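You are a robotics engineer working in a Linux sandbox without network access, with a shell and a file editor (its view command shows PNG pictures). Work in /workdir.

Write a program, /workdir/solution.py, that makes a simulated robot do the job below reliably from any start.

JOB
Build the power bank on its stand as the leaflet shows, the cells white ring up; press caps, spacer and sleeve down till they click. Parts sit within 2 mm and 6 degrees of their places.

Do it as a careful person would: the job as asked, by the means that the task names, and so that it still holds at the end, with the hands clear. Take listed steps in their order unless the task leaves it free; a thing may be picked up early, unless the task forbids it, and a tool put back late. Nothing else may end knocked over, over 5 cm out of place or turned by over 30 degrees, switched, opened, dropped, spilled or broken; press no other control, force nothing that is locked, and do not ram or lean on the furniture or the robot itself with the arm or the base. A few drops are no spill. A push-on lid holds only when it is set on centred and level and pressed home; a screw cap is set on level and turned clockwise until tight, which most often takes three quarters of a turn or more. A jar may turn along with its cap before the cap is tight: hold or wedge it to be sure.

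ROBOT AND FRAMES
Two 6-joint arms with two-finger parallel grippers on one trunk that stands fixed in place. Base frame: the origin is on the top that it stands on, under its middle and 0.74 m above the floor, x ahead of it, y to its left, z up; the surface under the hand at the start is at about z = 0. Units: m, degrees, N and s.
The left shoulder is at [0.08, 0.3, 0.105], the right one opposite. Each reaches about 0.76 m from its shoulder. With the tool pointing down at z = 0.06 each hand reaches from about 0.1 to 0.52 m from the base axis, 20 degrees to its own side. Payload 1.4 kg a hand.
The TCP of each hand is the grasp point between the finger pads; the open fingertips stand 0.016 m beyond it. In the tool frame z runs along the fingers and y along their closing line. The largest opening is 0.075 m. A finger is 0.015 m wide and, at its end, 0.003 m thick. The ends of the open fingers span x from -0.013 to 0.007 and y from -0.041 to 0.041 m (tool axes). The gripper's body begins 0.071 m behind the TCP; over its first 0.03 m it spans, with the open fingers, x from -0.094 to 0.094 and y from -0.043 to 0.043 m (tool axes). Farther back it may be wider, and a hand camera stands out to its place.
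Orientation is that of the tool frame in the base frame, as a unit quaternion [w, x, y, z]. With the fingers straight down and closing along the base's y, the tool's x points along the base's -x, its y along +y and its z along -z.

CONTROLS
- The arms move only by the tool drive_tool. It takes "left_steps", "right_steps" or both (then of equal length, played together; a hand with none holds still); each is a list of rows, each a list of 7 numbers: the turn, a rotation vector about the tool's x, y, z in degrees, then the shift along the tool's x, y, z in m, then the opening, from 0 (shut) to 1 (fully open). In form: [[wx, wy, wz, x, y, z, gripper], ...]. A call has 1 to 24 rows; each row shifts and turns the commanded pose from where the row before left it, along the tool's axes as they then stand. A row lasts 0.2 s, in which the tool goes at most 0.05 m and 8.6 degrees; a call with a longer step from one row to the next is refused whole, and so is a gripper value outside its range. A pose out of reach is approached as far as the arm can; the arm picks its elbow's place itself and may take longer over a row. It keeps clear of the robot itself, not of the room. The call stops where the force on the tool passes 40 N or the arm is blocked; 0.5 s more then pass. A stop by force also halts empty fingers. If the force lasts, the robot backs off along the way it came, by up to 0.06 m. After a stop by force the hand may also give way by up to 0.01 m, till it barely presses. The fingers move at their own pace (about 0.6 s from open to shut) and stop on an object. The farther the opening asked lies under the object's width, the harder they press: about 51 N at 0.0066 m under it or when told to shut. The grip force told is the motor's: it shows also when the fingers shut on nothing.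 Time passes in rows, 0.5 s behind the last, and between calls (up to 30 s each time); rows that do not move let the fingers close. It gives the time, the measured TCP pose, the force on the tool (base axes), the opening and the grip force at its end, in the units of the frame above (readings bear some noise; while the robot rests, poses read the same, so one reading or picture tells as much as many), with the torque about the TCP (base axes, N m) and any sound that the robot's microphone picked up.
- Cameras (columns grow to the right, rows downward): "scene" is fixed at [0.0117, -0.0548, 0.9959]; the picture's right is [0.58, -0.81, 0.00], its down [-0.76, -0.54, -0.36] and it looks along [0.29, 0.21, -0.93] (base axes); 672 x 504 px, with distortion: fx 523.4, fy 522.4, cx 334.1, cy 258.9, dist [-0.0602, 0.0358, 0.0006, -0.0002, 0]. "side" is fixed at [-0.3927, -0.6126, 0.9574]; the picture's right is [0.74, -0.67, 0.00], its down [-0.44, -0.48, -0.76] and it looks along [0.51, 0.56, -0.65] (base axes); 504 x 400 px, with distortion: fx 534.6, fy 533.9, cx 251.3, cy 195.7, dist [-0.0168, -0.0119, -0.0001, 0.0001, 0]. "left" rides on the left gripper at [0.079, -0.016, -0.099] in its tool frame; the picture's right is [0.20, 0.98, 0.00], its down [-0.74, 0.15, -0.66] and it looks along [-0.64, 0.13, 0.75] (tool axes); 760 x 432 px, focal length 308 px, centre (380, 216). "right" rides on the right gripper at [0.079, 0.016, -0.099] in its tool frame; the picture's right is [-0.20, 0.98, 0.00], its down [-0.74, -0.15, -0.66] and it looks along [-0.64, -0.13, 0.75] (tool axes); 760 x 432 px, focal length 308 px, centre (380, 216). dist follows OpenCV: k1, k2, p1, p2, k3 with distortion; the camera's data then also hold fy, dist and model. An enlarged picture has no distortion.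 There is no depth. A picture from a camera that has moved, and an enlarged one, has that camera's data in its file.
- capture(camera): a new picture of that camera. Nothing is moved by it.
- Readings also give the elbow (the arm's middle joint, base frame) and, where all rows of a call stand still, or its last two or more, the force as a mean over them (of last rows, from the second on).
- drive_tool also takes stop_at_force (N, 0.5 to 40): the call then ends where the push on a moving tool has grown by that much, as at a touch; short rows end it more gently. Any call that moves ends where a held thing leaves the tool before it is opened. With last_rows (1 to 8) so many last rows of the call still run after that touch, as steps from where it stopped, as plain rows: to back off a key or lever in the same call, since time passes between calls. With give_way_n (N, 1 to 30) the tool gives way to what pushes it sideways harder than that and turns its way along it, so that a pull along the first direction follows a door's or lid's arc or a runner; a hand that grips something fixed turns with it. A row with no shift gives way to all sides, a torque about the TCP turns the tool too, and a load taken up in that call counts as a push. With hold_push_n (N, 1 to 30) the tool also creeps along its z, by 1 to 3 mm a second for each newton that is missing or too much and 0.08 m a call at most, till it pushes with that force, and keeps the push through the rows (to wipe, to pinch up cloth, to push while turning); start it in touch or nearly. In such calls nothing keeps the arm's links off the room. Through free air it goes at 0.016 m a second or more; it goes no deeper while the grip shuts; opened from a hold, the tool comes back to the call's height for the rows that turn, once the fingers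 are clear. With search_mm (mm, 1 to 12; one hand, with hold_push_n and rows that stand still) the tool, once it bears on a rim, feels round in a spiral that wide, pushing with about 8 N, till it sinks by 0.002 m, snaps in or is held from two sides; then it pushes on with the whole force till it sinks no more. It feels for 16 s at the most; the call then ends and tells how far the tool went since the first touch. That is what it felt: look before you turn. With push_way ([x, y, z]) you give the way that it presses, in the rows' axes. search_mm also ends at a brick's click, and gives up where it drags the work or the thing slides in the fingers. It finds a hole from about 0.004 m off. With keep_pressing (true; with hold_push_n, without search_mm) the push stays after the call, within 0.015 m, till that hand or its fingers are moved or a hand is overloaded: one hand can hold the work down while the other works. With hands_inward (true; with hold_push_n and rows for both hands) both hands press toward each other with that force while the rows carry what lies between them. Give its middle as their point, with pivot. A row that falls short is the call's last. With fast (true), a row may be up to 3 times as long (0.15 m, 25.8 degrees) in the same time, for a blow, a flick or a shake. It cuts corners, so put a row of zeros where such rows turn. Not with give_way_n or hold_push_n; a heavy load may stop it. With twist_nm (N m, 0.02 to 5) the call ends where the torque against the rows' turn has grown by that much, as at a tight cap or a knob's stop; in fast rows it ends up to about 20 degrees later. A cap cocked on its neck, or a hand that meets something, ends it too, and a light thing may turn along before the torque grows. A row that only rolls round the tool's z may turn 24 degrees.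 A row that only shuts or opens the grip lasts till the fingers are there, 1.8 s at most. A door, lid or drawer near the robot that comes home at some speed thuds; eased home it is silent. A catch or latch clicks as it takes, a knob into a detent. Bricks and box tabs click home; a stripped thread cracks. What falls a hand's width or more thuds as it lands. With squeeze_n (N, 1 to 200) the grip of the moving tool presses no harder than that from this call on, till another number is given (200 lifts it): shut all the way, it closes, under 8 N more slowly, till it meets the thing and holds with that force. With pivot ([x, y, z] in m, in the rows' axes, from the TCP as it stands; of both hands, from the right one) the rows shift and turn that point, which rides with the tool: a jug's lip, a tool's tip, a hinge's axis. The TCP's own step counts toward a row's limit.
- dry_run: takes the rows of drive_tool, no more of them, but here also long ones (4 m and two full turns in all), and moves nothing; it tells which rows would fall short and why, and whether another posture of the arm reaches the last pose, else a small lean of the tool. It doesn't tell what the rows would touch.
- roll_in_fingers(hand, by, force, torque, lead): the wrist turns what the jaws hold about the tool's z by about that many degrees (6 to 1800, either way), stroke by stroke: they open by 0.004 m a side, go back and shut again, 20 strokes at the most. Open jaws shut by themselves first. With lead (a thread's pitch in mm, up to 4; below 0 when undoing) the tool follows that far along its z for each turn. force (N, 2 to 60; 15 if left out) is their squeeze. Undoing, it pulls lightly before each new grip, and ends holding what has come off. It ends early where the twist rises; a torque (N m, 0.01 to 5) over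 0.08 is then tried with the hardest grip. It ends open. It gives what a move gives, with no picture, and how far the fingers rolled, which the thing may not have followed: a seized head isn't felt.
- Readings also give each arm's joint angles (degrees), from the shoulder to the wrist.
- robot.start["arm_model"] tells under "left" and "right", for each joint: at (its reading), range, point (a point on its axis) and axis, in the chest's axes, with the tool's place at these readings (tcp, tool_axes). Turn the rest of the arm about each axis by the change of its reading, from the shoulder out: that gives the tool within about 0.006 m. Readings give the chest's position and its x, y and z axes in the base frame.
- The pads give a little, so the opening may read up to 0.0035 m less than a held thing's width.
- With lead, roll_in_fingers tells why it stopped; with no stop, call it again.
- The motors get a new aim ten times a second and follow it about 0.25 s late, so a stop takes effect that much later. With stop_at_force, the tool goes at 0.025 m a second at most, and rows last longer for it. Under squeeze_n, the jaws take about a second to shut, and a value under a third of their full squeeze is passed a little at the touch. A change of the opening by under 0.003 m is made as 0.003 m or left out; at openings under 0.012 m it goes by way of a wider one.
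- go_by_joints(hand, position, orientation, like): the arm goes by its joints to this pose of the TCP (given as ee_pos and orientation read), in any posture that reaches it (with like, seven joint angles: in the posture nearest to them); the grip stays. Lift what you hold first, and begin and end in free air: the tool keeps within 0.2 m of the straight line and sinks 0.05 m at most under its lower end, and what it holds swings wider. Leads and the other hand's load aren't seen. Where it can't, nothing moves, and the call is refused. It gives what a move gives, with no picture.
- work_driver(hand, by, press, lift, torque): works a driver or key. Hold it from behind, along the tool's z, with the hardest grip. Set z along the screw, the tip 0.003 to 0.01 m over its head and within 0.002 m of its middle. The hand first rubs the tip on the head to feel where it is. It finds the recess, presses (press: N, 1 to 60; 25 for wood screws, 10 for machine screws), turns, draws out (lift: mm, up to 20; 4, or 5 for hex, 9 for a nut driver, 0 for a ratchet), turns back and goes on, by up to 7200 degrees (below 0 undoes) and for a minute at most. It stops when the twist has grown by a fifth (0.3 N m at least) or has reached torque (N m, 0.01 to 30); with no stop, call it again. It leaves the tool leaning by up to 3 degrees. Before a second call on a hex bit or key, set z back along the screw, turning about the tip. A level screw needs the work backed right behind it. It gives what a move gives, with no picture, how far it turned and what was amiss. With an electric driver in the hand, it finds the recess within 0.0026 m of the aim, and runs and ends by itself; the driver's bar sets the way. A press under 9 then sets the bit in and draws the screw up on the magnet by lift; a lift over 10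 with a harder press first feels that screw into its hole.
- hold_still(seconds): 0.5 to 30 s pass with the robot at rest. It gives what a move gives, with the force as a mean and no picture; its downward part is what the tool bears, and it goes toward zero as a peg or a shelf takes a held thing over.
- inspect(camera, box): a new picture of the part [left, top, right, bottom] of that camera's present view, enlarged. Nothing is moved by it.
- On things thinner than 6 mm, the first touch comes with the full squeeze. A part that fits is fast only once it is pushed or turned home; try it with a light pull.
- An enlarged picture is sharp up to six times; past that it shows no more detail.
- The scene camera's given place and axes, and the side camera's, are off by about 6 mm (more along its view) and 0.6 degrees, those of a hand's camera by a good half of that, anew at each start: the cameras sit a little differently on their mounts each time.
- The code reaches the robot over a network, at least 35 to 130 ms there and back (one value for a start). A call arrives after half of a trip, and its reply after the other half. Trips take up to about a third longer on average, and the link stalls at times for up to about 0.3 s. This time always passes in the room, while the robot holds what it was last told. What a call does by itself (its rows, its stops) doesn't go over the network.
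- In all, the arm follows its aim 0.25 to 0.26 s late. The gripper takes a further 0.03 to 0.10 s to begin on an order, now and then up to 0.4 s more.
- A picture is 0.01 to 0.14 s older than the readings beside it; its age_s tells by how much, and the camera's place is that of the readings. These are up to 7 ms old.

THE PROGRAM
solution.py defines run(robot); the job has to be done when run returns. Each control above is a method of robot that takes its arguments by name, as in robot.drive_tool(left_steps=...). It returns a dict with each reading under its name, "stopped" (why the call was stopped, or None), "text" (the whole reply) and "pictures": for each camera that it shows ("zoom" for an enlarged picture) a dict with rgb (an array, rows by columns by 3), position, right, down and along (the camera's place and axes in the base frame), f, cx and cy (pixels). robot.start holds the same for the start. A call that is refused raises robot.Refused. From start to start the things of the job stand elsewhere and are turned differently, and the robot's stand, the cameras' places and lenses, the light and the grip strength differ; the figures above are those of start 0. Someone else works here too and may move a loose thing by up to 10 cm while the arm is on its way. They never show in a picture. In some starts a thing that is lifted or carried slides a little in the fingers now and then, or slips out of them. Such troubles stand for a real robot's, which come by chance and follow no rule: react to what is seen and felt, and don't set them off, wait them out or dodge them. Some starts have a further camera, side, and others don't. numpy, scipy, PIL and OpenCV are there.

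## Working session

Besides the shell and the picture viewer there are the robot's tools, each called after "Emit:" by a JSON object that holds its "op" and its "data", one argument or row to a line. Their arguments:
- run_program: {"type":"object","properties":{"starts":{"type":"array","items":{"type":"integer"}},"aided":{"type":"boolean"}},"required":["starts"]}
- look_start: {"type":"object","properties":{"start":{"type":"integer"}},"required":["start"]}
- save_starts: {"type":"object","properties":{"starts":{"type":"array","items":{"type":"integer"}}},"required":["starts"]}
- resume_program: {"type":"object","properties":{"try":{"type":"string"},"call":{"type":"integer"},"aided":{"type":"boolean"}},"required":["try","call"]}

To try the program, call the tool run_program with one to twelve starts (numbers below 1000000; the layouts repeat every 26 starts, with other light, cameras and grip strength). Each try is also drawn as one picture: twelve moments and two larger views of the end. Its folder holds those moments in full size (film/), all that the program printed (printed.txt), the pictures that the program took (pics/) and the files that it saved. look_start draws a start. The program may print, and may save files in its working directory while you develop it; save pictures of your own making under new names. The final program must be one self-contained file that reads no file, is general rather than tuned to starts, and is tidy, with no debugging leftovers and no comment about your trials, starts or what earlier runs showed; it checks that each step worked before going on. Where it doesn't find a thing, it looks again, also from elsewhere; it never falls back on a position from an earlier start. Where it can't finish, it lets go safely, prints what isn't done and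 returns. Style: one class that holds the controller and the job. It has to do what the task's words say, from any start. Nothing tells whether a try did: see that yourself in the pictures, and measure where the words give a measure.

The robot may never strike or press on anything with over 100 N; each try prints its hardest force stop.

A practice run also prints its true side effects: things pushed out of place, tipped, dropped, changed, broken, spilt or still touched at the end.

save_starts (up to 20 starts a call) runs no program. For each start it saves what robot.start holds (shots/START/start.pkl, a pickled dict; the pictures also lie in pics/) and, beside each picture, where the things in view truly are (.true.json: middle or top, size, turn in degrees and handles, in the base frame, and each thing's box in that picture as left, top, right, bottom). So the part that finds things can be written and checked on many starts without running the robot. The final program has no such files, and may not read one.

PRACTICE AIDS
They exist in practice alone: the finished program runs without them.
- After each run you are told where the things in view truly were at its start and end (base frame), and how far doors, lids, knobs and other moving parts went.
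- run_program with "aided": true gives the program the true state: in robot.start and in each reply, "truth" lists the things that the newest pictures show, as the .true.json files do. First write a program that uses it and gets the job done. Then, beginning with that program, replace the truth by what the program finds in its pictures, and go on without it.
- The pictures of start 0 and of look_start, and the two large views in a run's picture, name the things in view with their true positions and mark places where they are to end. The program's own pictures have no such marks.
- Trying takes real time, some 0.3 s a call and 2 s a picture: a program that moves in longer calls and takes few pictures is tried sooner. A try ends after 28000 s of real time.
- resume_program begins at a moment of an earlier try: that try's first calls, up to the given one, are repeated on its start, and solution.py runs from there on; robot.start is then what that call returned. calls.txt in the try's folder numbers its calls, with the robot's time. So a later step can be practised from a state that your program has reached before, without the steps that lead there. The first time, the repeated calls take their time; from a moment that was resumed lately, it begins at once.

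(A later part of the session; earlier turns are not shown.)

```bash
cd /workdir; cat src/h_plan.py
```

```text
    # ------------------------------------------------------------ choosing grips

    def joint_costs(self, hand, X, rise):
        """How near to its limits the arm comes as it takes the tool to the poses X, straight down from so much higher."""
        q = np.array([inverse(hand.base, shift(z=z) @ X) for z in {0, rise}]) - hand.error.sum(0)
        room, elbow = slack(q).min(0), np.nan_to_num(q[..., 2]).min(0)
        costs = 50 * (room < 2.5 * DEG) + excess(9 * DEG - room, 4 * DEG) + excess(-35 * DEG - elbow, 10 * DEG)
        costs += excess(-np.sign(hand.base[1]) * np.nan_to_num(q[0, ..., 0]) - 92 * DEG, 7 * DEG)
        for Y in (Y for name, Y in self.failures if name == hand.name):
            costs += 6 * np.exp(-np.sum(((X - Y) / [0.3, 0.3, 0.3, 0.03]) ** 2, (-1, -2)))
        return costs

    def strain(self, X, rise):
        """For each hand, how awkward it is to work at the poses X."""
        lowest = (X[..., 2, :3] @ HAND_CORNERS.T).min(-1) + X[..., 2, 3]
        shared = (np.arccos(np.clip(-X[..., 2, 2], -1, 1)) / (22 * DEG)) ** 2 + excess(0.012 - lowest, 0.002)
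        radii = [np.linalg.norm(X[..., :2, 3] - hand.base[:2], axis=-1) for hand in self.hands]
        return np.array([shared + self.joint_costs(hand, X, rise) + excess(0.17 - radius, 0.04) + excess(radius - 0.33, 0.12)
                         for hand, radius in zip(self.hands, radii)])

    def crowding(self, X, rise, costs, near, widths):
        """The costs of the tool poses X, raised for the lack of room round the hand when it is so wide open."""
        limit = min(150, costs.min() + 50)
        for hand, cost in zip(self.hands, costs):
            usable = cost < limit
            for width in np.unique(np.broadcast_to(widths, cost.shape)[usable]):
                these = usable & (widths == width)
                q = np.stack([inverse(hand.base, shift(z=z) @ X[these]) for z in {0, rise}]) - hand.error.sum(0)
                room = self.clearance(hand, q, near, width).min(0)
                cost[these] += excess(0.004 - room, 0.004) + excess(-room, 0.002)
            cost[~usable] += 300
        return costs

    def seat_costs(self, thing):
        """The free seats, both ways round, and their costs by hand and grip. A row fills toward the camera."""
        part = thing.part
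        filled = np.array([t.seat[0, 3] for t in self.built(part.kind)])
        free = np.array([seat for seat in part.seats if seat[0, 3] not in filled])
        seats = (free[:, None] @ FLIPS).reshape(-1, 4, 4)
        X = self.pose(self.stand) @ seats[:, None] @ part.grips[part.fitting]
        costs = np.full((2, len(seats), len(part.grips)), np.inf)
        costs[..., part.fitting] = self.crowding(X, part.lead, self.strain(X, part.lead + 0.012),
                                                 self.built() + [thing], part.widths[part.fitting])
        for k, seat in enumerate(seats):
            ahead = -seat[0, 0] * (filled - seat[0, 3]) > 0
            behind = -seat[0, 0] * (free[:, 0, 3] - seat[0, 3]) < 0
            costs[:, k] += (3 * ahead.any() + behind.sum()) * (part.kind == 'cell')
        return seats, costs

    def table_room(self, thing, places):
        """How much bare table the thing has round it at each of the poses."""
        outline = placed(places, load_balls(np.eye(4), thing.shape))
        outline[..., 2] = 0.005
        bare = distance_transform_edt(~binary_opening(self.cards, np.ones((3, 3)))) * GRID
        room = np.minimum(room_distance(self.room(), outline), room_distance(bare[..., None], outline))
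        room = np.minimum(room, mount_distance(outline) - 0.025)
        for other in self.found():
            if other is not thing:
                margin = 0.01 * (other.shape.high[2] > 0.05 or other is self.stand)
                room = np.minimum(room, self.distance(other, outline) - margin)
        return room.min(1)

    def free_spots(self, thing, rests):
        """Poses for the thing on the bare table, the place that each belongs to, and a cost for tightness and detour."""
        points = FEET[::5, ::5].reshape(-1, 3)
        points = points[(points[:, 0] > 0.1) & (points[:, 0] < 0.44) & (np.abs(points[:, 1] - 0.12) < 0.45)]
        places = np.array([shift(*point) @ rest for point in points for rest in rests])
        room = self.table_room(thing, places)
        poses = [(k, places[k] @ T) for k in np.flatnonzero(room > 0.012) for T in symmetries(thing.kind, places[k])]
        if not poses:
            raise Trouble(f'there is no room to set the {thing.kind} down')
        owners = np.array([k for k, _ in poses], int)
        detour = sum(np.linalg.norm(places[:, :2, 3] - self.pose(end)[:2, 3], axis=1) for end in (thing, self.stand))
        return np.array([X for _, X in poses]), owners, excess(0.04 - room[owners], 0.012) + 4 * detour[owners]

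    def pinching(self, thing, X):
        """For each grip, the cost of fingertips that would close on something under the thing."""
        tips = X[..., :3, 3] + X[..., :3, 2] * TIP + np.multiply.outer([-0.5, 0.5], X[..., :3, 1] * thing.part.widths[:, None])
        depth = -np.min([self.distance(other, tips) for other in self.found() if other is not thing], (0, 1))
        return np.minimum(excess(depth, 0.5 * MM), 20)

    def pick_costs(self, thing, poses, skews):
        """How awkward it is to pick the thing up, by hand, pose of the thing, skew of the fingers and grip."""
        part, top = thing.part, apply(self.pose(thing), thing.shape.corners)[:, 2].max()
        X = poses[:, None, None] @ part.grips @ SKEWS[:skews, None]
        costs = self.strain(X, 0.025) + part.costs + SKEW_COSTS[:skews, None] + self.pinching(thing, X)
        costs += excess(-MM - tip_height(X, part.widths), MM) + excess(tip_height(X, -part.widths) + 3 * MM - top, 0.5 * MM)
        return self.crowding(X, 0.025, costs, [thing] + self.built() * (thing.parent is self.stand), part.widths + 0.012)

    def plan(self, thing, reluctance=0):
        """How to pick a thing up, all that follows counted in: hand, turn of its axes, grip, the skew of the
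        fingers, and the seat if it can go straight there. The reluctance is an extra cost of any detour."""
        part, turns = thing.part, symmetries(thing.kind, self.pose(thing))
        seats, sets = self.seat_costs(thing)
        direct = sets.min(1)
        for skews in (1, 1 if thing.kind == 'cell' else len(SKEWS)):
            picks = self.pick_costs(thing, self.pose(thing) @ turns, skews)
            straight = picks[:, :, 0] + direct[:, None]
            if straight.min() < 9:
                break
        onward = np.full_like(direct, PASSING + direct.min())
        if straight.min() > 9:
            upright = part.upright
            relays = self.relays(thing, part.grips[upright], picks.min((1, 2))[:, upright], direct[:, upright])[1]
            onward[:, upright] = np.minimum(onward[:, upright], relays.min(1))
        total = picks + onward[:, None, None] + reluctance
        total[:, :, 0] = np.minimum(total[:, :, 0], straight)
        h, t, s, k = np.unravel_index(total.argmin(), total.shape)
        return Record(thing=thing, hand=self.hands[h], turn=turns[t], grip=part.grips[k], width=part.widths[k],
                      skew=SKEWS[s], cost=total.min(), effort=picks[h, t, s, k],
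                      seat=seats[sets[h, :, k].argmin()] if straight.min() == total.min() else None)

    def way_out(self, thing, limit):
        """The best way, if one costs less than the limit, to rake a low thing with the closed fingers to where it
        is easy to grip however it then is turned: the hand, its pose behind the thing, and the shift."""
        X, fingers, best = self.pose(thing), placed(RAKES, CLOSED_FINGERS), None
        corners, middle = apply(X, thing.shape.corners), apply(X, thing.shape.middle) * [1, 1, 0]
        if corners[:, 2].min() > 3 * MM or corners[:, 2].max() > 0.03:
            return None
        for way in (rot(EZ * a * DEG) @ EX for a in range(0, 360, 15)):
            ahead = np.where(fingers[..., 2] < corners[:, 2].max() + 2 * MM, fingers @ way, -1).max(1)
            starts = RAKES.copy()
            starts[:, :3, 3] += middle + np.outer(((corners - middle) @ way).min() - ahead - 5 * MM, way)
            slant = (ahead / 0.01) ** 2 + 40 * (1 - (unit(RAKES[:, :2, 1]) @ way[:2]) ** 2)
            costs = self.crowding(starts, 0.03, self.strain(starts, 0.03) + slant, [thing], 2 * MM)
            chosen = np.argsort(costs.min(0))[:20]
            for length in (0.06, 0.1, 0.14):
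                path = np.array([frame(p=way * along) for along in np.linspace(0, length, 6)])
                passes, room = path[1:, None] @ starts[chosen], self.table_room(thing, path @ X)
                total = costs[:, chosen] + excess(min(room[0], 0.008) - room.min(), 3 * MM) + excess(0.04 - room[-1], 0.015) + 15 * length
                if total.min() < limit:
                    ends = np.array([flat(*middle + way * length, a * DEG) @ frame(p=-middle) @ X for a in range(0, 360, 45)])
                    total += self.pick_costs(thing, ends, 1).min((0, 2, 3)).reshape(2, -1).min(0).clip(0, 40).mean()
                    total += self.crowding(passes, 0.03, self.strain(passes, 0.03) / 2, [thing], 2 * MM).max(1)
                if total.min() < limit:
                    h, k = np.unravel_index(total.argmin(), total.shape)
                    limit, best = total.min(), (self.hands[h], inv(X) @ starts[chosen[k]], path[-1])
        self.note('WAYOUT', thing, limit / 1000, best and best[0].name, best and best[2][:3, 3])
        return best

    def relays(self, thing, grips, picks, direct):
        """Spots at which the thing may change hands or grips, up to twice, and the cost from there on by hand
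        and grip. The room round the hand is only worked out for the places that would be chosen."""
        rests = [turn(EZ, a * DEG) for a in range(0, 1 if thing.kind == 'cell' else 180, 30)]
        if self.pose(thing)[2, 2] < 0.7 and thing.kind in ('cell', 'dust cap'):
            rests += [turn(EZ, a * DEG) @ thing.part.rests[1] for a in range(0, 360, 30)]
        spots, owners, tight = self.free_spots(thing, rests)
        X = spots[:, None] @ grips
        costs, checked = self.strain(X, 0.025), set()
        for _ in range(25):
            onward = direct
            for _ in range(2):
                resting = np.full(owners.max() + 1, np.inf)
                np.minimum.at(resting, owners, (costs + onward[:, None]).min((0, 2)))
                relays = costs + (resting[owners] + tight + 6)[:, None]
                onward = np.minimum(direct, relays.min(1))
            place = owners[(relays + picks[:, None]).min((0, 2)).argmin()]
            if place in checked:
                break
            checked.add(place)
            here = owners == place
            costs[:, here] = self.crowding(X[here], 0.025, costs[:, here], [thing], thing.part.widths.max() + 0.014)
        return spots, relays

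    def resting_spot(self, hand):
        """Where to stand the held thing so that it can be fetched again, and the cost of that detour."""
        thing, upright, h = hand.held, hand.held.part.upright, int(hand is self.hands[1])
        grips = np.vstack([thing.part.grips[upright], [inv(thing.pose)]])
        picks, direct = np.full((2, 2, len(grips)), np.inf)
        picks[h, -1], direct[:, :-1] = 0, self.seat_costs(thing)[1].min(1)[:, upright]
        spots, relays = self.relays(thing, grips, picks, direct)
        return spots[relays[h, :, -1].argmin()], relays[h, :, -1].min() - direct.min()

    def meeting(self, giver):
        """The giver's pose in the air at which the other hand can take the held thing from above, and that hand's grip and width."""
        thing, part, taker = giver.held, giver.held.part, self.mate(giver)
        turns = symmetries(thing.kind, np.eye(4))
        grips = (turns[:, None] @ part.grips[part.fitting] @ shift(z=0.1 * thing.shape.high[0])).reshape(-1, 4, 4)
        widths = np.tile(part.widths[part.fitting], len(turns))
        theirs, costs = hand_balls(giver, self.width(giver)), []
        for grip, width in zip(grips, widths):
            ours = np.vstack([hand_balls(taker, width + wider) for wider in (0, 0.012, 0.024)])
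            apart = np.linalg.norm(placed(thing.pose @ grip, ours)[:, None] - theirs[:, :3], axis=-1)
            gap = (apart - ours[:, 3:].sum(1)[:, None] - theirs[:, 3:].sum(1)).min()
            costs.append(excess(0.008 - gap, 0.003) + excess(np.arccos(np.clip(-grip[2, 2], -1, 1)), 15 * DEG))
        chosen = np.argsort(costs)[:40]
        X = MEETINGS[:, None] @ thing.pose @ grips[chosen]
        costs = np.take(costs, chosen) + self.joint_costs(giver, MEETINGS, 0)[:, None] + np.maximum(
            self.joint_costs(taker, X, 0), self.joint_costs(taker, X @ shift(z=-0.07), 0))
        best = np.unravel_index(np.argsort(costs, None)[:200], costs.shape)
        for hand, poses in ((giver, MEETINGS[best[0]]), (taker, X[best])):
            q = inverse(hand.base, poses) - hand.error.sum(0)
            costs[best] += excess(0.03 - self.clearance(hand, q, width=OPEN), 0.01) + np.sum(np.nan_to_num(q) ** 2, 1)
        m, k = (index[costs[best].argmin()] for index in best)
        self.note('meeting', MEETINGS[m][:3, 3], costs[m, k] / 1000, grips[chosen[k]][:3, 3])
        if costs[m, k] > 60:
            raise Trouble(f'the {thing.kind} cannot change hands')
        return MEETINGS[m], grips[chosen[k]], widths[chosen[k]]

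    def hook_costs(self, sleeve, X):
        """By hand, dip and pinch, the cost of hooking the top end of the sleeve as it lies at pose X."""
        costs = np.maximum(self.strain(X @ BEFORE, 0.03), self.strain(X @ TIPPED, 0.02)) + HOOK_COSTS
        for poses in (X @ BEFORE, X @ HOOKED):
            costs = self.crowding(poses, 0.02, costs, [sleeve], 0.034)
        return costs

    def turning_spot(self, hand, pinch):
        """Where and with which dip to lay down the sleeve, pinched at its foot, so that its top can be hooked."""
        sleeve, h = hand.held, int(hand is self.hands[1])
        spots, _, tight = self.free_spots(sleeve, [turn(EZ, a * DEG) @ sleeve.part.rests[1] for a in range(0, 360, 30)])
        here = self.strain(spots[:, None] @ ENDS[1] @ HOOKED[:, pinch], 0.06)[h] + HOOK_COSTS[:, pinch]
        there = self.strain(spots[:, None] @ HOOKED[1], 0.06) + HOOK_COSTS[1]
        options = []
        for k in np.argsort(here.min(1) + there.min((0, 2)) + tight)[:16]:
            costs = self.hook_costs(sleeve, spots[k] @ ENDS[1])[h, :, pinch]
            options.append((costs.min() + self.hook_costs(sleeve, spots[k]).min() + tight[k], k, costs.argmin()))
        cost, k, dip = min(options)
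        self.note('turning', spots[k][:3, 3], cost / 1000)
        return spots[k], dip
```

```bash
cd /workdir; sed -n 1,300p src/i_handle.py
```

```text
    # ------------------------------------------------------------ handling

    def look(self, hand, things, zoom=True):
        view = self.photograph(hand.camera, things if zoom else ())
        return [self.observe(view, thing) for thing in things]

    def feel(self, view, thing, least, *slips):
        """Observes a held thing that may have slid in the fingers, by so many times the usual slip."""
        return self.observe(view, thing, least, [finger_spread(thing.pose, SLIP * k ** 2) for k in slips])

    def regard(self, hand, X, asides):
        """Takes the held thing to the pose X, or so far aside of it, and looks how it sits in the fingers."""
        thing = hand.held
        postures = [self.posture(hand, shift(z=abs(aside) / 4) @ X @ shift(y=aside) @ inv(thing.pose)) for aside in asides]
        for q in sorted(postures, key=lambda q: excess(0.012 - self.clearance(hand, q), 0.004) + np.abs(q - hand.read).sum()):
            self.travel(hand, q)
            if self.feel(self.photograph(hand.camera, [thing]), thing, 0.68, 0.4, 1.5):
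                return
            if self.feel(self.photograph(hand.camera), thing, 0.75, 2.5):
                return
        raise Trouble(f'the {thing.kind} sits badly in the fingers')

    def watch(self, hand):
        """Looks at the held thing close to its place, where the dark foot cap is lost in its own shadow."""
        thing, guides = hand.held, self.guides(hand.held)
        view = self.photograph(hand.camera, [thing] + guides[:1])
        if thing.kind != 'foot cap':
            self.feel(view, thing, 0.7, 0.05, 1)
        return [self.observe(view, guide) for guide in guides]

    def lose(self, hand):
        thing, hand.held = hand.held, None
        self.miss(thing)

    def unsure(self, thing, across, up, tilt, spin):
        """Widens the estimate of a thing at rest: mm and degrees in the base's axes."""
        X = self.pose(thing)
        self.loosen(thing, level_spread(X, across, across, up, tilt, tilt, 0.01 if thing.kind == 'cell' and X[2, 2] > 0.7 else spin))

    def rise(self, hand, height):
        X = self.pose(hand)
        self.glide(hand, frame(p=height * (EZ if hand.held else upward(X))) @ X, 0.04)

    def hover(self, hand, thing, grip, height):
        """Takes the hand to a height over its grip, and makes sure that the thing is still there."""
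        self.attempt = (hand.name, X := self.pose(thing) @ grip)
        self.park(self.mate(hand))
        heights = height + min(2 * self.doubt(hand, thing), 0.03), height
        q = np.array([self.posture(hand, frame(p=way * h) @ X) for h in heights for way in (upward(X), EZ)])
        self.travel(hand, q[np.minimum(self.clearance(hand, q), 0.004).argmax()])
        if self.doubt(hand, hand.camera) > 0.003:
            self.study_fingers(hand)
        self.unsure(thing, 3, 0.3, 0.2, 3)
        self.confirm(self.photograph(hand.camera), thing)

    def confirm(self, view, thing):
        if not self.observe(view, thing, 0.6, (STILL, level_spread(self.pose(thing), 8, 8, 5, 0.5, 0.5, 3))):
            self.miss(thing)
            thing.tried.append(thing.last)
            raise Trouble(f'the {thing.kind} is not where it was')

    def centre(self, hand, thing, above, within):
        """Brings the open fingers to a pose over the thing, evenly on both sides of it."""
        self.move(hand, [self.posture(hand, above())], 0.3)
        if not self.look(hand, [thing])[0] and thing is not self.mate(hand).held:
            self.confirm(self.photograph(hand.camera, [thing]), thing)
        for _ in range(3):
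            if abs(offset(above(), self.pose(hand))[1]) < within:
                break
            self.approach(hand, self.posture(hand, above()))

    def close_on(self, hand, thing, width, leeway=0.0):
        """Shuts the fingers, and tells whether they have met the thing where it is that wide."""
        self.grip(hand, 0, squeeze_n=thing.part.squeeze)
        self.note('width', thing, self.width(hand))
        hand.bite = self.width(hand)
        return -4 * MM < hand.bite - width < 2 * MM + leeway

    def pick(self, leg):
        hand, thing, entry = leg.hand, leg.thing, leg.grip @ leg.skew
        self.relabel(thing, leg.turn)

        def over(height):
            X = self.pose(thing) @ entry
            return frame(p=height * upward(X)) @ X

        askew = np.abs(rotvec(leg.skew[:3, :3]))
        width = leg.width + askew @ [0.01, 0, 0.02]
        depth = depth_of(self.pose(thing), thing.shape, entry) + askew[0] * width / 2
        q = np.array([self.posture(hand, over(height)) for height in (0, 0.015, 0.03)])
        near = [thing] + self.built() * (thing.parent is self.stand)
        hand.opening = max(width + np.array([0.03, 0.024, 0.019, 0.014]),
                           key=lambda w: min(self.clearance(hand, q, near, w).min(), 0.005) + (0.05 - askew[0]) * w)
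        self.hover(hand, thing, entry, min(depth, 0.04) + 0.03)
        self.centre(hand, thing, lambda: over(depth + 0.012), 0.2 * (hand.opening - width))
        grounded = max(1.5 * MM - tip_height(over(0), hand.opening), 0)
        self.lower(hand, over(grounded), (0.7 if thing.part.thin else 2.5) * MM)
        if grounded > 0.5 * MM:
            self.glide(hand, shift(z=-0.003) @ over(0), 0.012, scatter=None)
        if not self.close_on(hand, thing, leg.width, width - leg.width):
            self.grip(hand, max(self.width(hand), width) + 0.012)
            self.rise(hand, depth + 0.02)
            if thing.strayed:
                self.miss(thing)
            raise Trouble(f'the {thing.kind} was not gripped well')
        halfway = offset(leg.grip, entry) / 2
        X = inv(nudge(leg.grip, halfway + offset(entry, self.relative(thing, hand)[0]) * [1, 0, 1, 0, 1, 0]))
        seated = thing.parent is self.stand
        thing.home = None if seated or thing.strayed or askew.any() else self.pose(thing)
        self.take(hand, thing, X, spread(1, 0.3, 1, 1, 1.5, 0.5) + np.diag(np.r_[0.005 * askew[[0, 0, 0]], askew / 2] ** 2))
        self.rise(hand, 0.025 + seated * thing.part.lead)

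    def rake(self, thing, hand, start, pull):
        """Lowers the closed fingers behind a thing and draws it over the table. As it may tumble, it is looked for anew."""
        hand.opening = 0.0
        self.hover(hand, thing, start, 0.035)
        self.centre(hand, thing, lambda: shift(z=0.02) @ self.pose(thing) @ start, 0.002)
        X = self.pose(thing) @ start
        self.lower(hand, X, 1.5 * MM)
        self.glide(hand, pull @ X, 0.02, scatter=None)
        self.note('raked', offset(pull @ X, self.pose(hand)), self.push(hand) / 1000)
        self.rise(hand, 0.035)
        thing.pose = pull @ thing.pose
        self.miss(thing)
        self.look_around(LOOKOUTS[0])

    def take(self, hand, thing, X, cov):
        self.restart(thing, hand, X, finger_spread(X, cov))
        hand.held, thing.tried = thing, []

    def hand_over(self, giver):
        """Turns the held thing over by passing it to the other hand, and gives that hand."""
        thing, taker = giver.held, self.mate(giver)
        X, grip, width = self.meeting(giver)
        self.attempt = (giver.name, X)
        self.travel(giver, self.posture(giver, X))
        self.feel(self.photograph(giver.camera, [thing]), thing, 0.68, 0.4, 1.5)
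        taker.opening = width + 0.024

        def before(distance):
            return self.pose(thing) @ grip @ shift(z=-distance)

        self.travel(taker, self.posture(taker, before(0.07)))
        for hand in self.hands:
            self.loosen(hand, np.diag(np.r_[OFFSETS / 4, np.zeros(6)] ** 2))
        self.look(taker, [thing], zoom=False)
        self.centre(taker, thing, lambda: before(0.025), 0.002)
        self.glide(taker, before(0), 0.015)
        self.look(taker, [thing])
        for _ in range(4):
            miss = offset(before(0), self.pose(taker))
            self.note('met', miss)
            if np.all(np.abs(miss[:3]) < np.array([3, 3, 1.2]) * MM):
                break
            self.approach(taker, self.posture(taker, before(0)))
        X = inv(nudge(grip, offset(before(0), self.pose(taker)) * [1, 0, 1, 0, 1, 0]))
        if not self.close_on(taker, thing, width):
            self.grip(taker, width + 0.024)
            self.glide(taker, before(0.07))
            self.park(taker)
            raise Trouble(f'the {thing.kind} was not taken over')
        giver.held, thing.home = None, None
        self.take(taker, thing, X, spread(1.5, 0.5, 1.5, 2, 2, 2))
        self.grip(giver, self.width(giver) + 0.016)
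        self.glide(giver, self.pose(giver) @ shift(z=-0.07), 0.04)
        self.park(giver)
        return taker

    def set_aside(self, hand):
        """Stands the held thing on the table, from where it can be fetched with a better grip."""
        self.feel(self.photograph(hand.camera), hand.held, 0.68, 0.4, 1.5)
        spot, cost = self.resting_spot(hand)
        if cost > PASSING and hand.held.kind != 'sleeve':
            hand = self.hand_over(hand)
            spot, _ = self.resting_spot(hand)
        self.park(self.mate(hand))
        self.put_down(hand, spot)

    def release(self, hand, parent, gap):
        """Opens the fingers and draws them up till they are clear of the thing."""
        thing, hand.held = hand.held, None
        depth = depth_of(self.pose(thing), thing.shape, inv(thing.pose))
        self.attach(thing, parent)
        self.grip(hand, self.width(hand) + gap)
        self.rise(hand, depth + 0.02)
        return thing

    def put_down(self, hand, spot):
        thing = hand.held
        self.attempt = (hand.name, spot @ inv(thing.pose))
        self.travel(hand, self.posture(hand, shift(z=0.025) @ spot @ inv(thing.pose)))
        self.feel(self.photograph(hand.camera, [thing]), thing, 0.68, 0.4, 1.5)
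        self.glide(hand, shift(z=0.008) @ spot @ inv(thing.pose))
        self.glide(hand, shift(z=-0.005) @ spot @ inv(thing.pose), 0.012, scatter=None)
        X = self.pose(thing)
        self.release(hand, None, 0.012)
        self.settle(hand, thing, shift(*(X - spot)[:2, 3]) @ spot)

    def settle(self, hand, thing, X, doubt=5):
        """Looks where a thing that was let go at the pose X has come to rest, within some mm and degrees of it."""
        self.restart(thing, None, X, STILL)
        self.unsure(thing, doubt, 0.4, 0.3, doubt - 2)
        if not self.look(hand, [thing], zoom=False)[0]:
            self.miss(thing)
            raise Trouble(f'the {thing.kind} is not where it was set down')

    def relabel(self, thing, T):
        """Gives the thing other axes in which it has the same shape."""
        self.redefine(thing, thing.parent, thing.pose @ T, adjoint(inv(T)) @ np.eye(len(self.cov))[thing.slot])

    # ------------------------------------------------------------ the lying sleeve

    def hook(self, hand, sleeve, end, dip, pinch):
        """Tips up that end of the lying sleeve with one finger, and pinches its wall."""
        hand.opening = BITE * np.tan(DIPS[dip]) + 0.012
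        self.hover(hand, sleeve, end @ BEFORE[dip, pinch], 0.03)
        self.centre(hand, sleeve, lambda: self.pose(sleeve) @ end @ BEFORE[dip, pinch], 0.002)
        X = self.pose(sleeve) @ end
        self.glide(hand, X @ HOOKED[dip, pinch], 0.015)
        self.note('hooked', offset(X @ HOOKED[dip, pinch], self.pose(hand)))
        self.follow(hand, [self.posture(hand, X @ hooking(DIPS[dip], share) @ PINCHES[pinch]) for share in eased(16)], None)
        self.grip(hand, 0, squeeze_n=sleeve.part.squeeze)
        self.note('width', sleeve, self.width(hand))
        self.restart(sleeve, hand, inv(end @ RIM @ PINCHES[pinch]), spread(2, 0.5, 3, 2, 3, 1))
        hand.held, hand.bite, sleeve.home = sleeve, 0.0, None
        self.rise(hand, 0.02)
        if not self.feel(self.photograph(hand.camera), sleeve, 0.6, 0, 1):
            self.grip(hand, hand.opening + 0.03)
            self.lose(hand)
            raise Trouble('the sleeve was not caught')

    def lay_down(self, hand, spot, end, dip, pinch):
        """Sets the far edge of the pinched sleeve on the table and lowers it about that edge."""
        sleeve, X = hand.held, spot @ end
        self.travel(hand, self.posture(hand, shift(z=0.02) @ X @ TIPPED[dip, pinch]))
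        self.glide(hand, shift(z=-0.002) @ X @ TIPPED[dip, pinch], 0.02, scatter=None)
        hand.held = None
        self.restart(sleeve, None, spot, STILL)
        self.grip(hand, BITE * np.tan(DIPS[dip]) + 0.012)
        self.follow(hand, [self.posture(hand, X @ hooking(DIPS[dip], share) @ PINCHES[pinch]) for share in 1 - eased(16)], None)
        self.glide(hand, X @ BEFORE[dip, pinch])
        self.rise(hand, 0.03)
        self.settle(hand, sleeve, spot)

    def stand_up(self, sleeve, reluctance):
        """Sets the lying sleeve upright. Where its top end is hard to get at, it is first laid down the other way round."""
        for hand in self.hands:
            self.park(hand)
        self.read_label(self.photograph(self.scene, [sleeve]), sleeve)
        costs = np.array([self.hook_costs(sleeve, self.pose(sleeve) @ end) + extra for end, extra in zip(ENDS, (0, 12 + reluctance))])
        other_end, h, dip, pinch = np.unravel_index(costs.argmin(), costs.shape)
        self.note('HOOK', other_end, h, dip, pinch, costs.min() / 1000, costs[1 - other_end].min() / 1000)
        hand = self.hands[h]
        self.hook(hand, sleeve, ENDS[other_end], dip, pinch)
        if other_end:
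            spot, dip = self.turning_spot(hand, pinch)
            self.lay_down(hand, spot, ENDS[1], dip, pinch)
        else:
            self.set_aside(hand)

    # ------------------------------------------------------------ fitting

    def guides(self, thing):
        """The built parts that show the thing's place: of the cells, the two that are nearest to it."""
        cells = sorted(self.built('cell'), key=lambda t: np.linalg.norm(self.relative(t, thing)[0][:2, 3]))
        return [t for kind in thing.part.guides for t in (cells[:2] if kind == 'cell' else self.built(kind)) if t is not thing]

    def place_of(self, thing, seat, height=0.0):
        """The thing's pose at a height over its seat, going by where the part that takes it really sits."""
        base = self.built(thing.part.guides[0])[0]
        origin, stand = self.pose(base) @ inv(base.seat), self.pose(self.stand)
        axes = stand @ turn(EZ, yaw_of(inv(stand) @ origin)) @ seat
        return frame(axes[:3, :3], apply(origin, seat[:3, 3] + EZ * thing.part.lead)) @ shift(z=height - thing.part.lead)

    def misfit(self, thing, seat):
        """How far the thing is off its seat: sideways at its worse end, in height, and in tilt."""
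        miss = offset(self.place_of(thing, seat), self.pose(thing))
        self.note('misfit', thing, miss)
        return sideways(miss, thing.shape), miss[2], np.linalg.norm(miss[3:5])

    def crossing(self, hand, entry, q):
        """The posture, and the held thing's miss, when the shoulder alone lowers it from q to its entry."""
        q = q.copy()
        for _ in range(3):
            X = forward(hand.base, np.array([q, q + [0, 1e-4, 0, 0, 0, 0]]) + hand.error.sum(0))
            z = (inv(entry) @ X @ hand.held.pose)[:, 2, 3]
            q[1] -= z[0] * 1e-4 / (z[1] - z[0])
        return q, offset(entry, forward(hand.base, q + hand.error.sum(0)) @ hand.held.pose)

    def align(self, hand, seat):
        """Sets all joints but the shoulder for the entry, so that the last descent needs that joint alone.
        Each round turns just the joints whose own scatter is less than the miss that they mend."""
        thing = hand.held
        weights = np.array([1, 1, 0, 0.03, 0.03, lever(thing.shape)]) / MM
        goal = self.posture(hand, self.place_of(thing, seat, thing.part.lead) @ inv(thing.pose))
        goal[1] -= 0.008 / self.reach(hand)
        for attempt in range(12):
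            self.approach(hand, goal)
            self.watch(hand)
            entry = self.place_of(thing, seat, thing.part.lead)
```

```bash
cd /workdir; sed -n 300,560p src/i_handle.py
```

```text
            entry = self.place_of(thing, seat, thing.part.lead)
            posture, miss = self.crossing(hand, entry, hand.read)
            self.note('align', thing, miss, sideways(miss, thing.shape))
            if sideways(miss, thing.shape) < (0.7 + 0.05 * attempt) * MM and np.linalg.norm(miss[3:5]) < 1.3 * DEG:
                break
            rates = np.array([self.crossing(hand, entry, hand.read + 1e-3 * e)[1] - miss for e in np.eye(6)]).T / 1e-3
            goal = hand.read + best_turns(rates * weights[:, None], miss * weights)
            gap = (self.crossing(hand, entry, goal)[0][1] - goal[1]) * self.reach(hand)
            if not 0.0055 < gap < 0.013:
                goal[1] += (gap - 0.008) / self.reach(hand)
        return posture[1]

    def push(self, hand):
        return self.reading[hand.name + '_contact_force'][2]

    def sink(self, hand, seat, shoulder):
        """Lowers the held thing by the shoulder, past the given angle, till it is in or bears on something."""
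        part = hand.held.part
        way = shoulder - hand.read[1] + part.sink / self.reach(hand)
        self.follow(hand, hand.read + np.outer(eased(8), SHOULDER_ONLY * way), None)
        for _ in range(8):
            inside = self.misfit(hand.held, seat)[1] < part.lead - part.sink + 0.5 * MM
            if inside or self.push(hand) > (8 if part.sink > 2 * MM else 3):
                break
            self.send(hand, [hand.aim + SHOULDER_ONLY * 0.003 / self.reach(hand)])

    def insert(self, hand, seat):
        """Brings the held thing down onto its seat; lifts it again where it lands on a rim."""
        thing, part = hand.held, hand.held.part
        self.attempt = (hand.name, self.place_of(thing, seat) @ inv(thing.pose))
        for _ in range(3):
            self.regard(hand, self.place_of(thing, seat, part.lead + 0.02), (0.065, -0.065))
            view = self.photograph(hand.camera)
            if thing.kind == 'cell' and thing.strayed and self.read_ends([view], thing):
                raise Trouble('the cell is upside down')
            if not any([self.observe(view, guide, 0.6, (STILL, SHOVE)[:1 + (guide is self.stand)]) for guide in self.guides(thing)]):
                raise Trouble('the stand is not in sight')
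            self.sink(hand, seat, self.align(hand, seat))
            self.watch(hand)
            aside, height, _ = self.misfit(thing, seat)
            if aside < 1.6 * MM if part.sink <= 2 * MM else aside < 3.5 * MM and height < part.lead - part.sink / 2:
                if part.lead > 0.01:
                    self.glide(hand, self.place_of(thing, seat, -0.004) @ inv(thing.pose), 0.015, scatter=None)
                return
            self.rise(hand, max(part.lead - height, 0) + 0.015)
        raise Trouble(f'the {thing.kind} does not go in')

    def press(self, hand):
        """Sends the command on down past what the tool bears on, till it clicks or pushes hard enough."""
        X, clicks = forward(hand.base, hand.aim), self.clicks
        self.unsure(self.stand, 1, 0, 0, 0.5)
        try:
            for depth in np.arange(1, 19) * self.give(hand):
                self.send(hand, [inverse(hand.base, shift(z=-depth) @ X)] * 2)
                self.note('press', depth, self.push(hand) / 1000, self.pose(hand)[2, 3])
                if self.clicks > clicks or self.push(hand) > 36:
                    break
            self.send(hand, [inverse(hand.base, shift(z=-d) @ X) for d in np.linspace(depth, 0, 4)[1:]])
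        except Trouble:
            if 'force' not in str(self.reading['stopped']):
                raise

    def relax(self, hand):
        """Takes the load off a held part, since a loaded catch would throw it out as the fingers open."""
        self.send(hand, [hand.read + hand.sag - 0.8 * hand.friction * SHOULDER_ONLY] * 2)

    def tap(self, hand, thing, grip, along):
        """Presses a cap home with the fingertips, so far along it from its middle."""
        height, gap = np.multiply(thing.part.press, MM)
        touch = shift(along, 0, height) @ touching(grip)
        self.grip(hand, gap, squeeze_n=20)
        self.glide(hand, shift(z=0.012) @ self.pose(thing) @ touch)
        self.look(hand, self.guides(thing)[:1] + [thing] * (thing.kind != 'foot cap'))
        self.lower(hand, shift(z=0.002) @ self.pose(thing) @ touch, 0.01)
        self.glide(hand, shift(z=-0.004) @ self.pose(thing) @ touch, 0.012, scatter=None)
        self.press(hand)
        self.rise(hand, 0.03)
        self.grip(hand, 0.045)

    def check(self, hand, thing, seat):
        """Looks whether the thing, let go, is on its seat. The foot cap doesn't show in the stand's dark pocket."""
        self.restart(thing, self.stand, inv(self.pose(self.stand)) @ self.place_of(thing, seat, 1 * MM), STILL)
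        self.unsure(thing, 1.5, 2.5, 2, 1.5)
        if thing.kind == 'foot cap':
            return self.look(hand, [self.stand])[0]
        view = self.photograph(hand.camera, self.guides(thing) + [thing])
        for guide in self.guides(thing):
            self.observe(view, guide)
        if not self.observe(view, thing, 0.6, (STILL, spread(5, 5, 5, 6, 5, 0.01 if thing.kind == 'cell' else 5))):
            self.miss(thing)
            raise Trouble(f'the {thing.kind} is not where it was let go')
        aside, height, tilt = self.misfit(thing, seat)
        return aside < 2.5 * MM and height < 3 * MM and tilt < 4 * DEG

    def fit(self, hand, seat):
        """Fits the held thing. A part that snaps in is home when it has clicked, any other when it is seen to be."""
        thing, part, clicks, grip = hand.held, hand.held.part, self.clicks, inv(hand.held.pose)
        try:
            self.insert(hand, seat)
            if part.press == 'held' and self.clicks == clicks:
                self.press(hand)
            if part.press and self.clicks == clicks:
                self.relax(hand)
            self.release(hand, self.stand, 0.015 if thing.kind == 'board' else 0.007)
        except Trouble:
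            if thing.last is None or np.linalg.norm(apply(inv(self.pose(self.stand) @ seat), thing.last)[:2]) > 0.008:
                raise
            print(f'The {thing.kind} has slipped out right over its place.')
            thing.last = None
            self.grip(hand, 0.045)
            self.rise(hand, 0.025)
        home = self.clicks > clicks or self.check(hand, thing, seat)
        if part.press:
            for along in (0, 0.3, -0.3):
                if home and part.press != 'held' and self.clicks == clicks:
                    self.tap(hand, thing, grip, along * (thing.shape.high[0] - 0.006))
            home = self.clicks > clicks
        self.note('fitted', thing, home, self.clicks - clicks)
        if not home:
            raise Trouble(f'the {thing.kind} is not home')
        thing.seat = seat
        if part.press:
            self.restart(thing, self.stand, seat, spread(0.3, 0.3, 0.3, 0.3, 0.2, 0.3))
        else:
            self.expect(self.stand, thing, seat, 0.6, 0.6, 0.6, 1, 0.5, 0.7)

    # ------------------------------------------------------------ the job

    def loose(self, part):
        """The loose parts of a kind; where none is known, it is looked for from ever other places."""
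        for bearings in LOOKOUTS:
            if things := [t for t in self.found(part.kind) if t.seat is None]:
                return things
            self.look_around(bearings)
        raise Trouble(f'no {part.kind} is in sight')

    def fetch(self, part):
        """Gets a loose part of this kind into a hand that can fit it; gives the hand and the seat."""
        things = self.loose(part)
        for reluctance in (0, 6, 12, 24, 48, 96):
            if part.kind == 'sleeve' and self.pose(things[0])[2, 2] < 0.7:
                self.stand_up(things[0], 3 * reluctance)
                continue
            leg = min((self.plan(t, reluctance) for t in things), key=lambda leg: leg.cost)
            self.note('plan', leg)
            things = [leg.thing]
            if leg.effort > 18 and (way := self.way_out(leg.thing, leg.effort + 5 - reluctance)):
                self.rake(leg.thing, *way)
                things = self.loose(part)
                continue
            self.pick(leg)
            if leg.seat is not None:
                return leg.hand, leg.seat
            self.set_aside(leg.hand)
        raise Trouble(f'the {part.kind} cannot be brought to the stand')

    def look_around(self, bearings):
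        """Swings the folded arms to the bearings, and looks what has gone from its place and where it is."""
        for hand, bearing in zip(self.hands, bearings):
            self.park(hand, bearing)
        views = [self.kept(self.photograph(hand.camera)) for hand in self.hands] + [self.overview()]
        for thing in self.found():
            if thing is self.stand:
                self.observe(views[-1], thing, 0.7, (STILL, SHOVE, 50 * SHOVE))
            elif thing.parent is None and self.gone(views[-1], thing):
                self.miss(thing)
        self.search(views)
        for thing in self.things:
            if thing.last is not None or thing.pose is None and thing.part.seats:
                self.track_down(thing, views)
        if all(thing.last is None for thing in self.things):
            self.review(views)

    def review(self, views):
        """Looks, from the top down, whether parts that only rest in their seats have been knocked off."""
        for part in reversed(PARTS.values()):
            things = self.built(part.kind)
            if things and (part.press or not part.seats):
                return
            fallen = [thing for thing in things if not self.in_place(thing, views[-1])]
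            for thing in fallen:
                self.miss(thing)
            if len(fallen) < len(things):
                return

    def let_go(self):
        """Draws the hands back from whatever they are close to, and sets down what they hold."""
        for hand in self.hands:
            if hand.held and self.width(hand) < 0.4 * hand.bite:
                self.lose(hand)
            if self.clearance(hand, hand.read) < 0 < body_room(hand, self.posture(hand, shift(z=0.03) @ self.pose(hand))):
                self.rise(hand, 0.03)
            if hand.held and hand.held.home is None:
                self.set_aside(hand)
            elif hand.held:
                self.put_down(hand, hand.held.home)

    def recover(self):
        """After a trouble: notes the grip that failed, frees the hands, and looks what has changed."""
        self.failures += [self.attempt] * bool(self.attempt)
        self.attempt = None
        self.let_go()
        self.look_around(LOOKOUTS[0])

    def wanted(self):
        """The parts that are still to be fitted, in the leaflet's order."""
        return [part for part in PARTS.values() if len(self.built(part.kind)) < len(part.seats)]

    def build(self):
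        troubles, calm = [], True
        while self.wanted():
            part = self.wanted()[0]
            try:
                if calm:
                    self.fit(*self.fetch(part))
                    self.caution = 0.004
                    self.note('done', part)
                else:
                    self.recover()
                    calm = True
            except self.setbacks as trouble:
                print(f'{part.kind}: {trouble}')
                self.note('TROUBLE', str(trouble))
                calm = False
                troubles.append(len(self.built()))
                if troubles.count(troubles[-1]) == 14:
                    raise Trouble(f'the {part.kind} could not be fitted') from trouble

    def withdraw(self):
        """Sets down whatever is still held, and folds the arms away from the stand."""
        for _ in range(3):
            try:
                self.let_go()
                for hand in self.hands:
                    self.park(hand, -45 if self.pose(self.stand)[1, 3] / hand.base[1] > 1.2 else 60)
                return
            except self.setbacks as trouble:
                print(f'withdrawing: {trouble}')

    def note(self, *what):
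        pass

    def run(self):
        try:
            self.survey()
            try:
                self.build()
            finally:
                self.withdraw()
        except self.setbacks as trouble:
            print(f'Giving up: {trouble}.')
        missing = [part.kind for part in self.wanted()]
        print('Not fitted: ' + ', '.join(missing) + '.' if missing else 'The power bank is built.')


def run(robot):
    PowerBankBuilder(robot).run()
```

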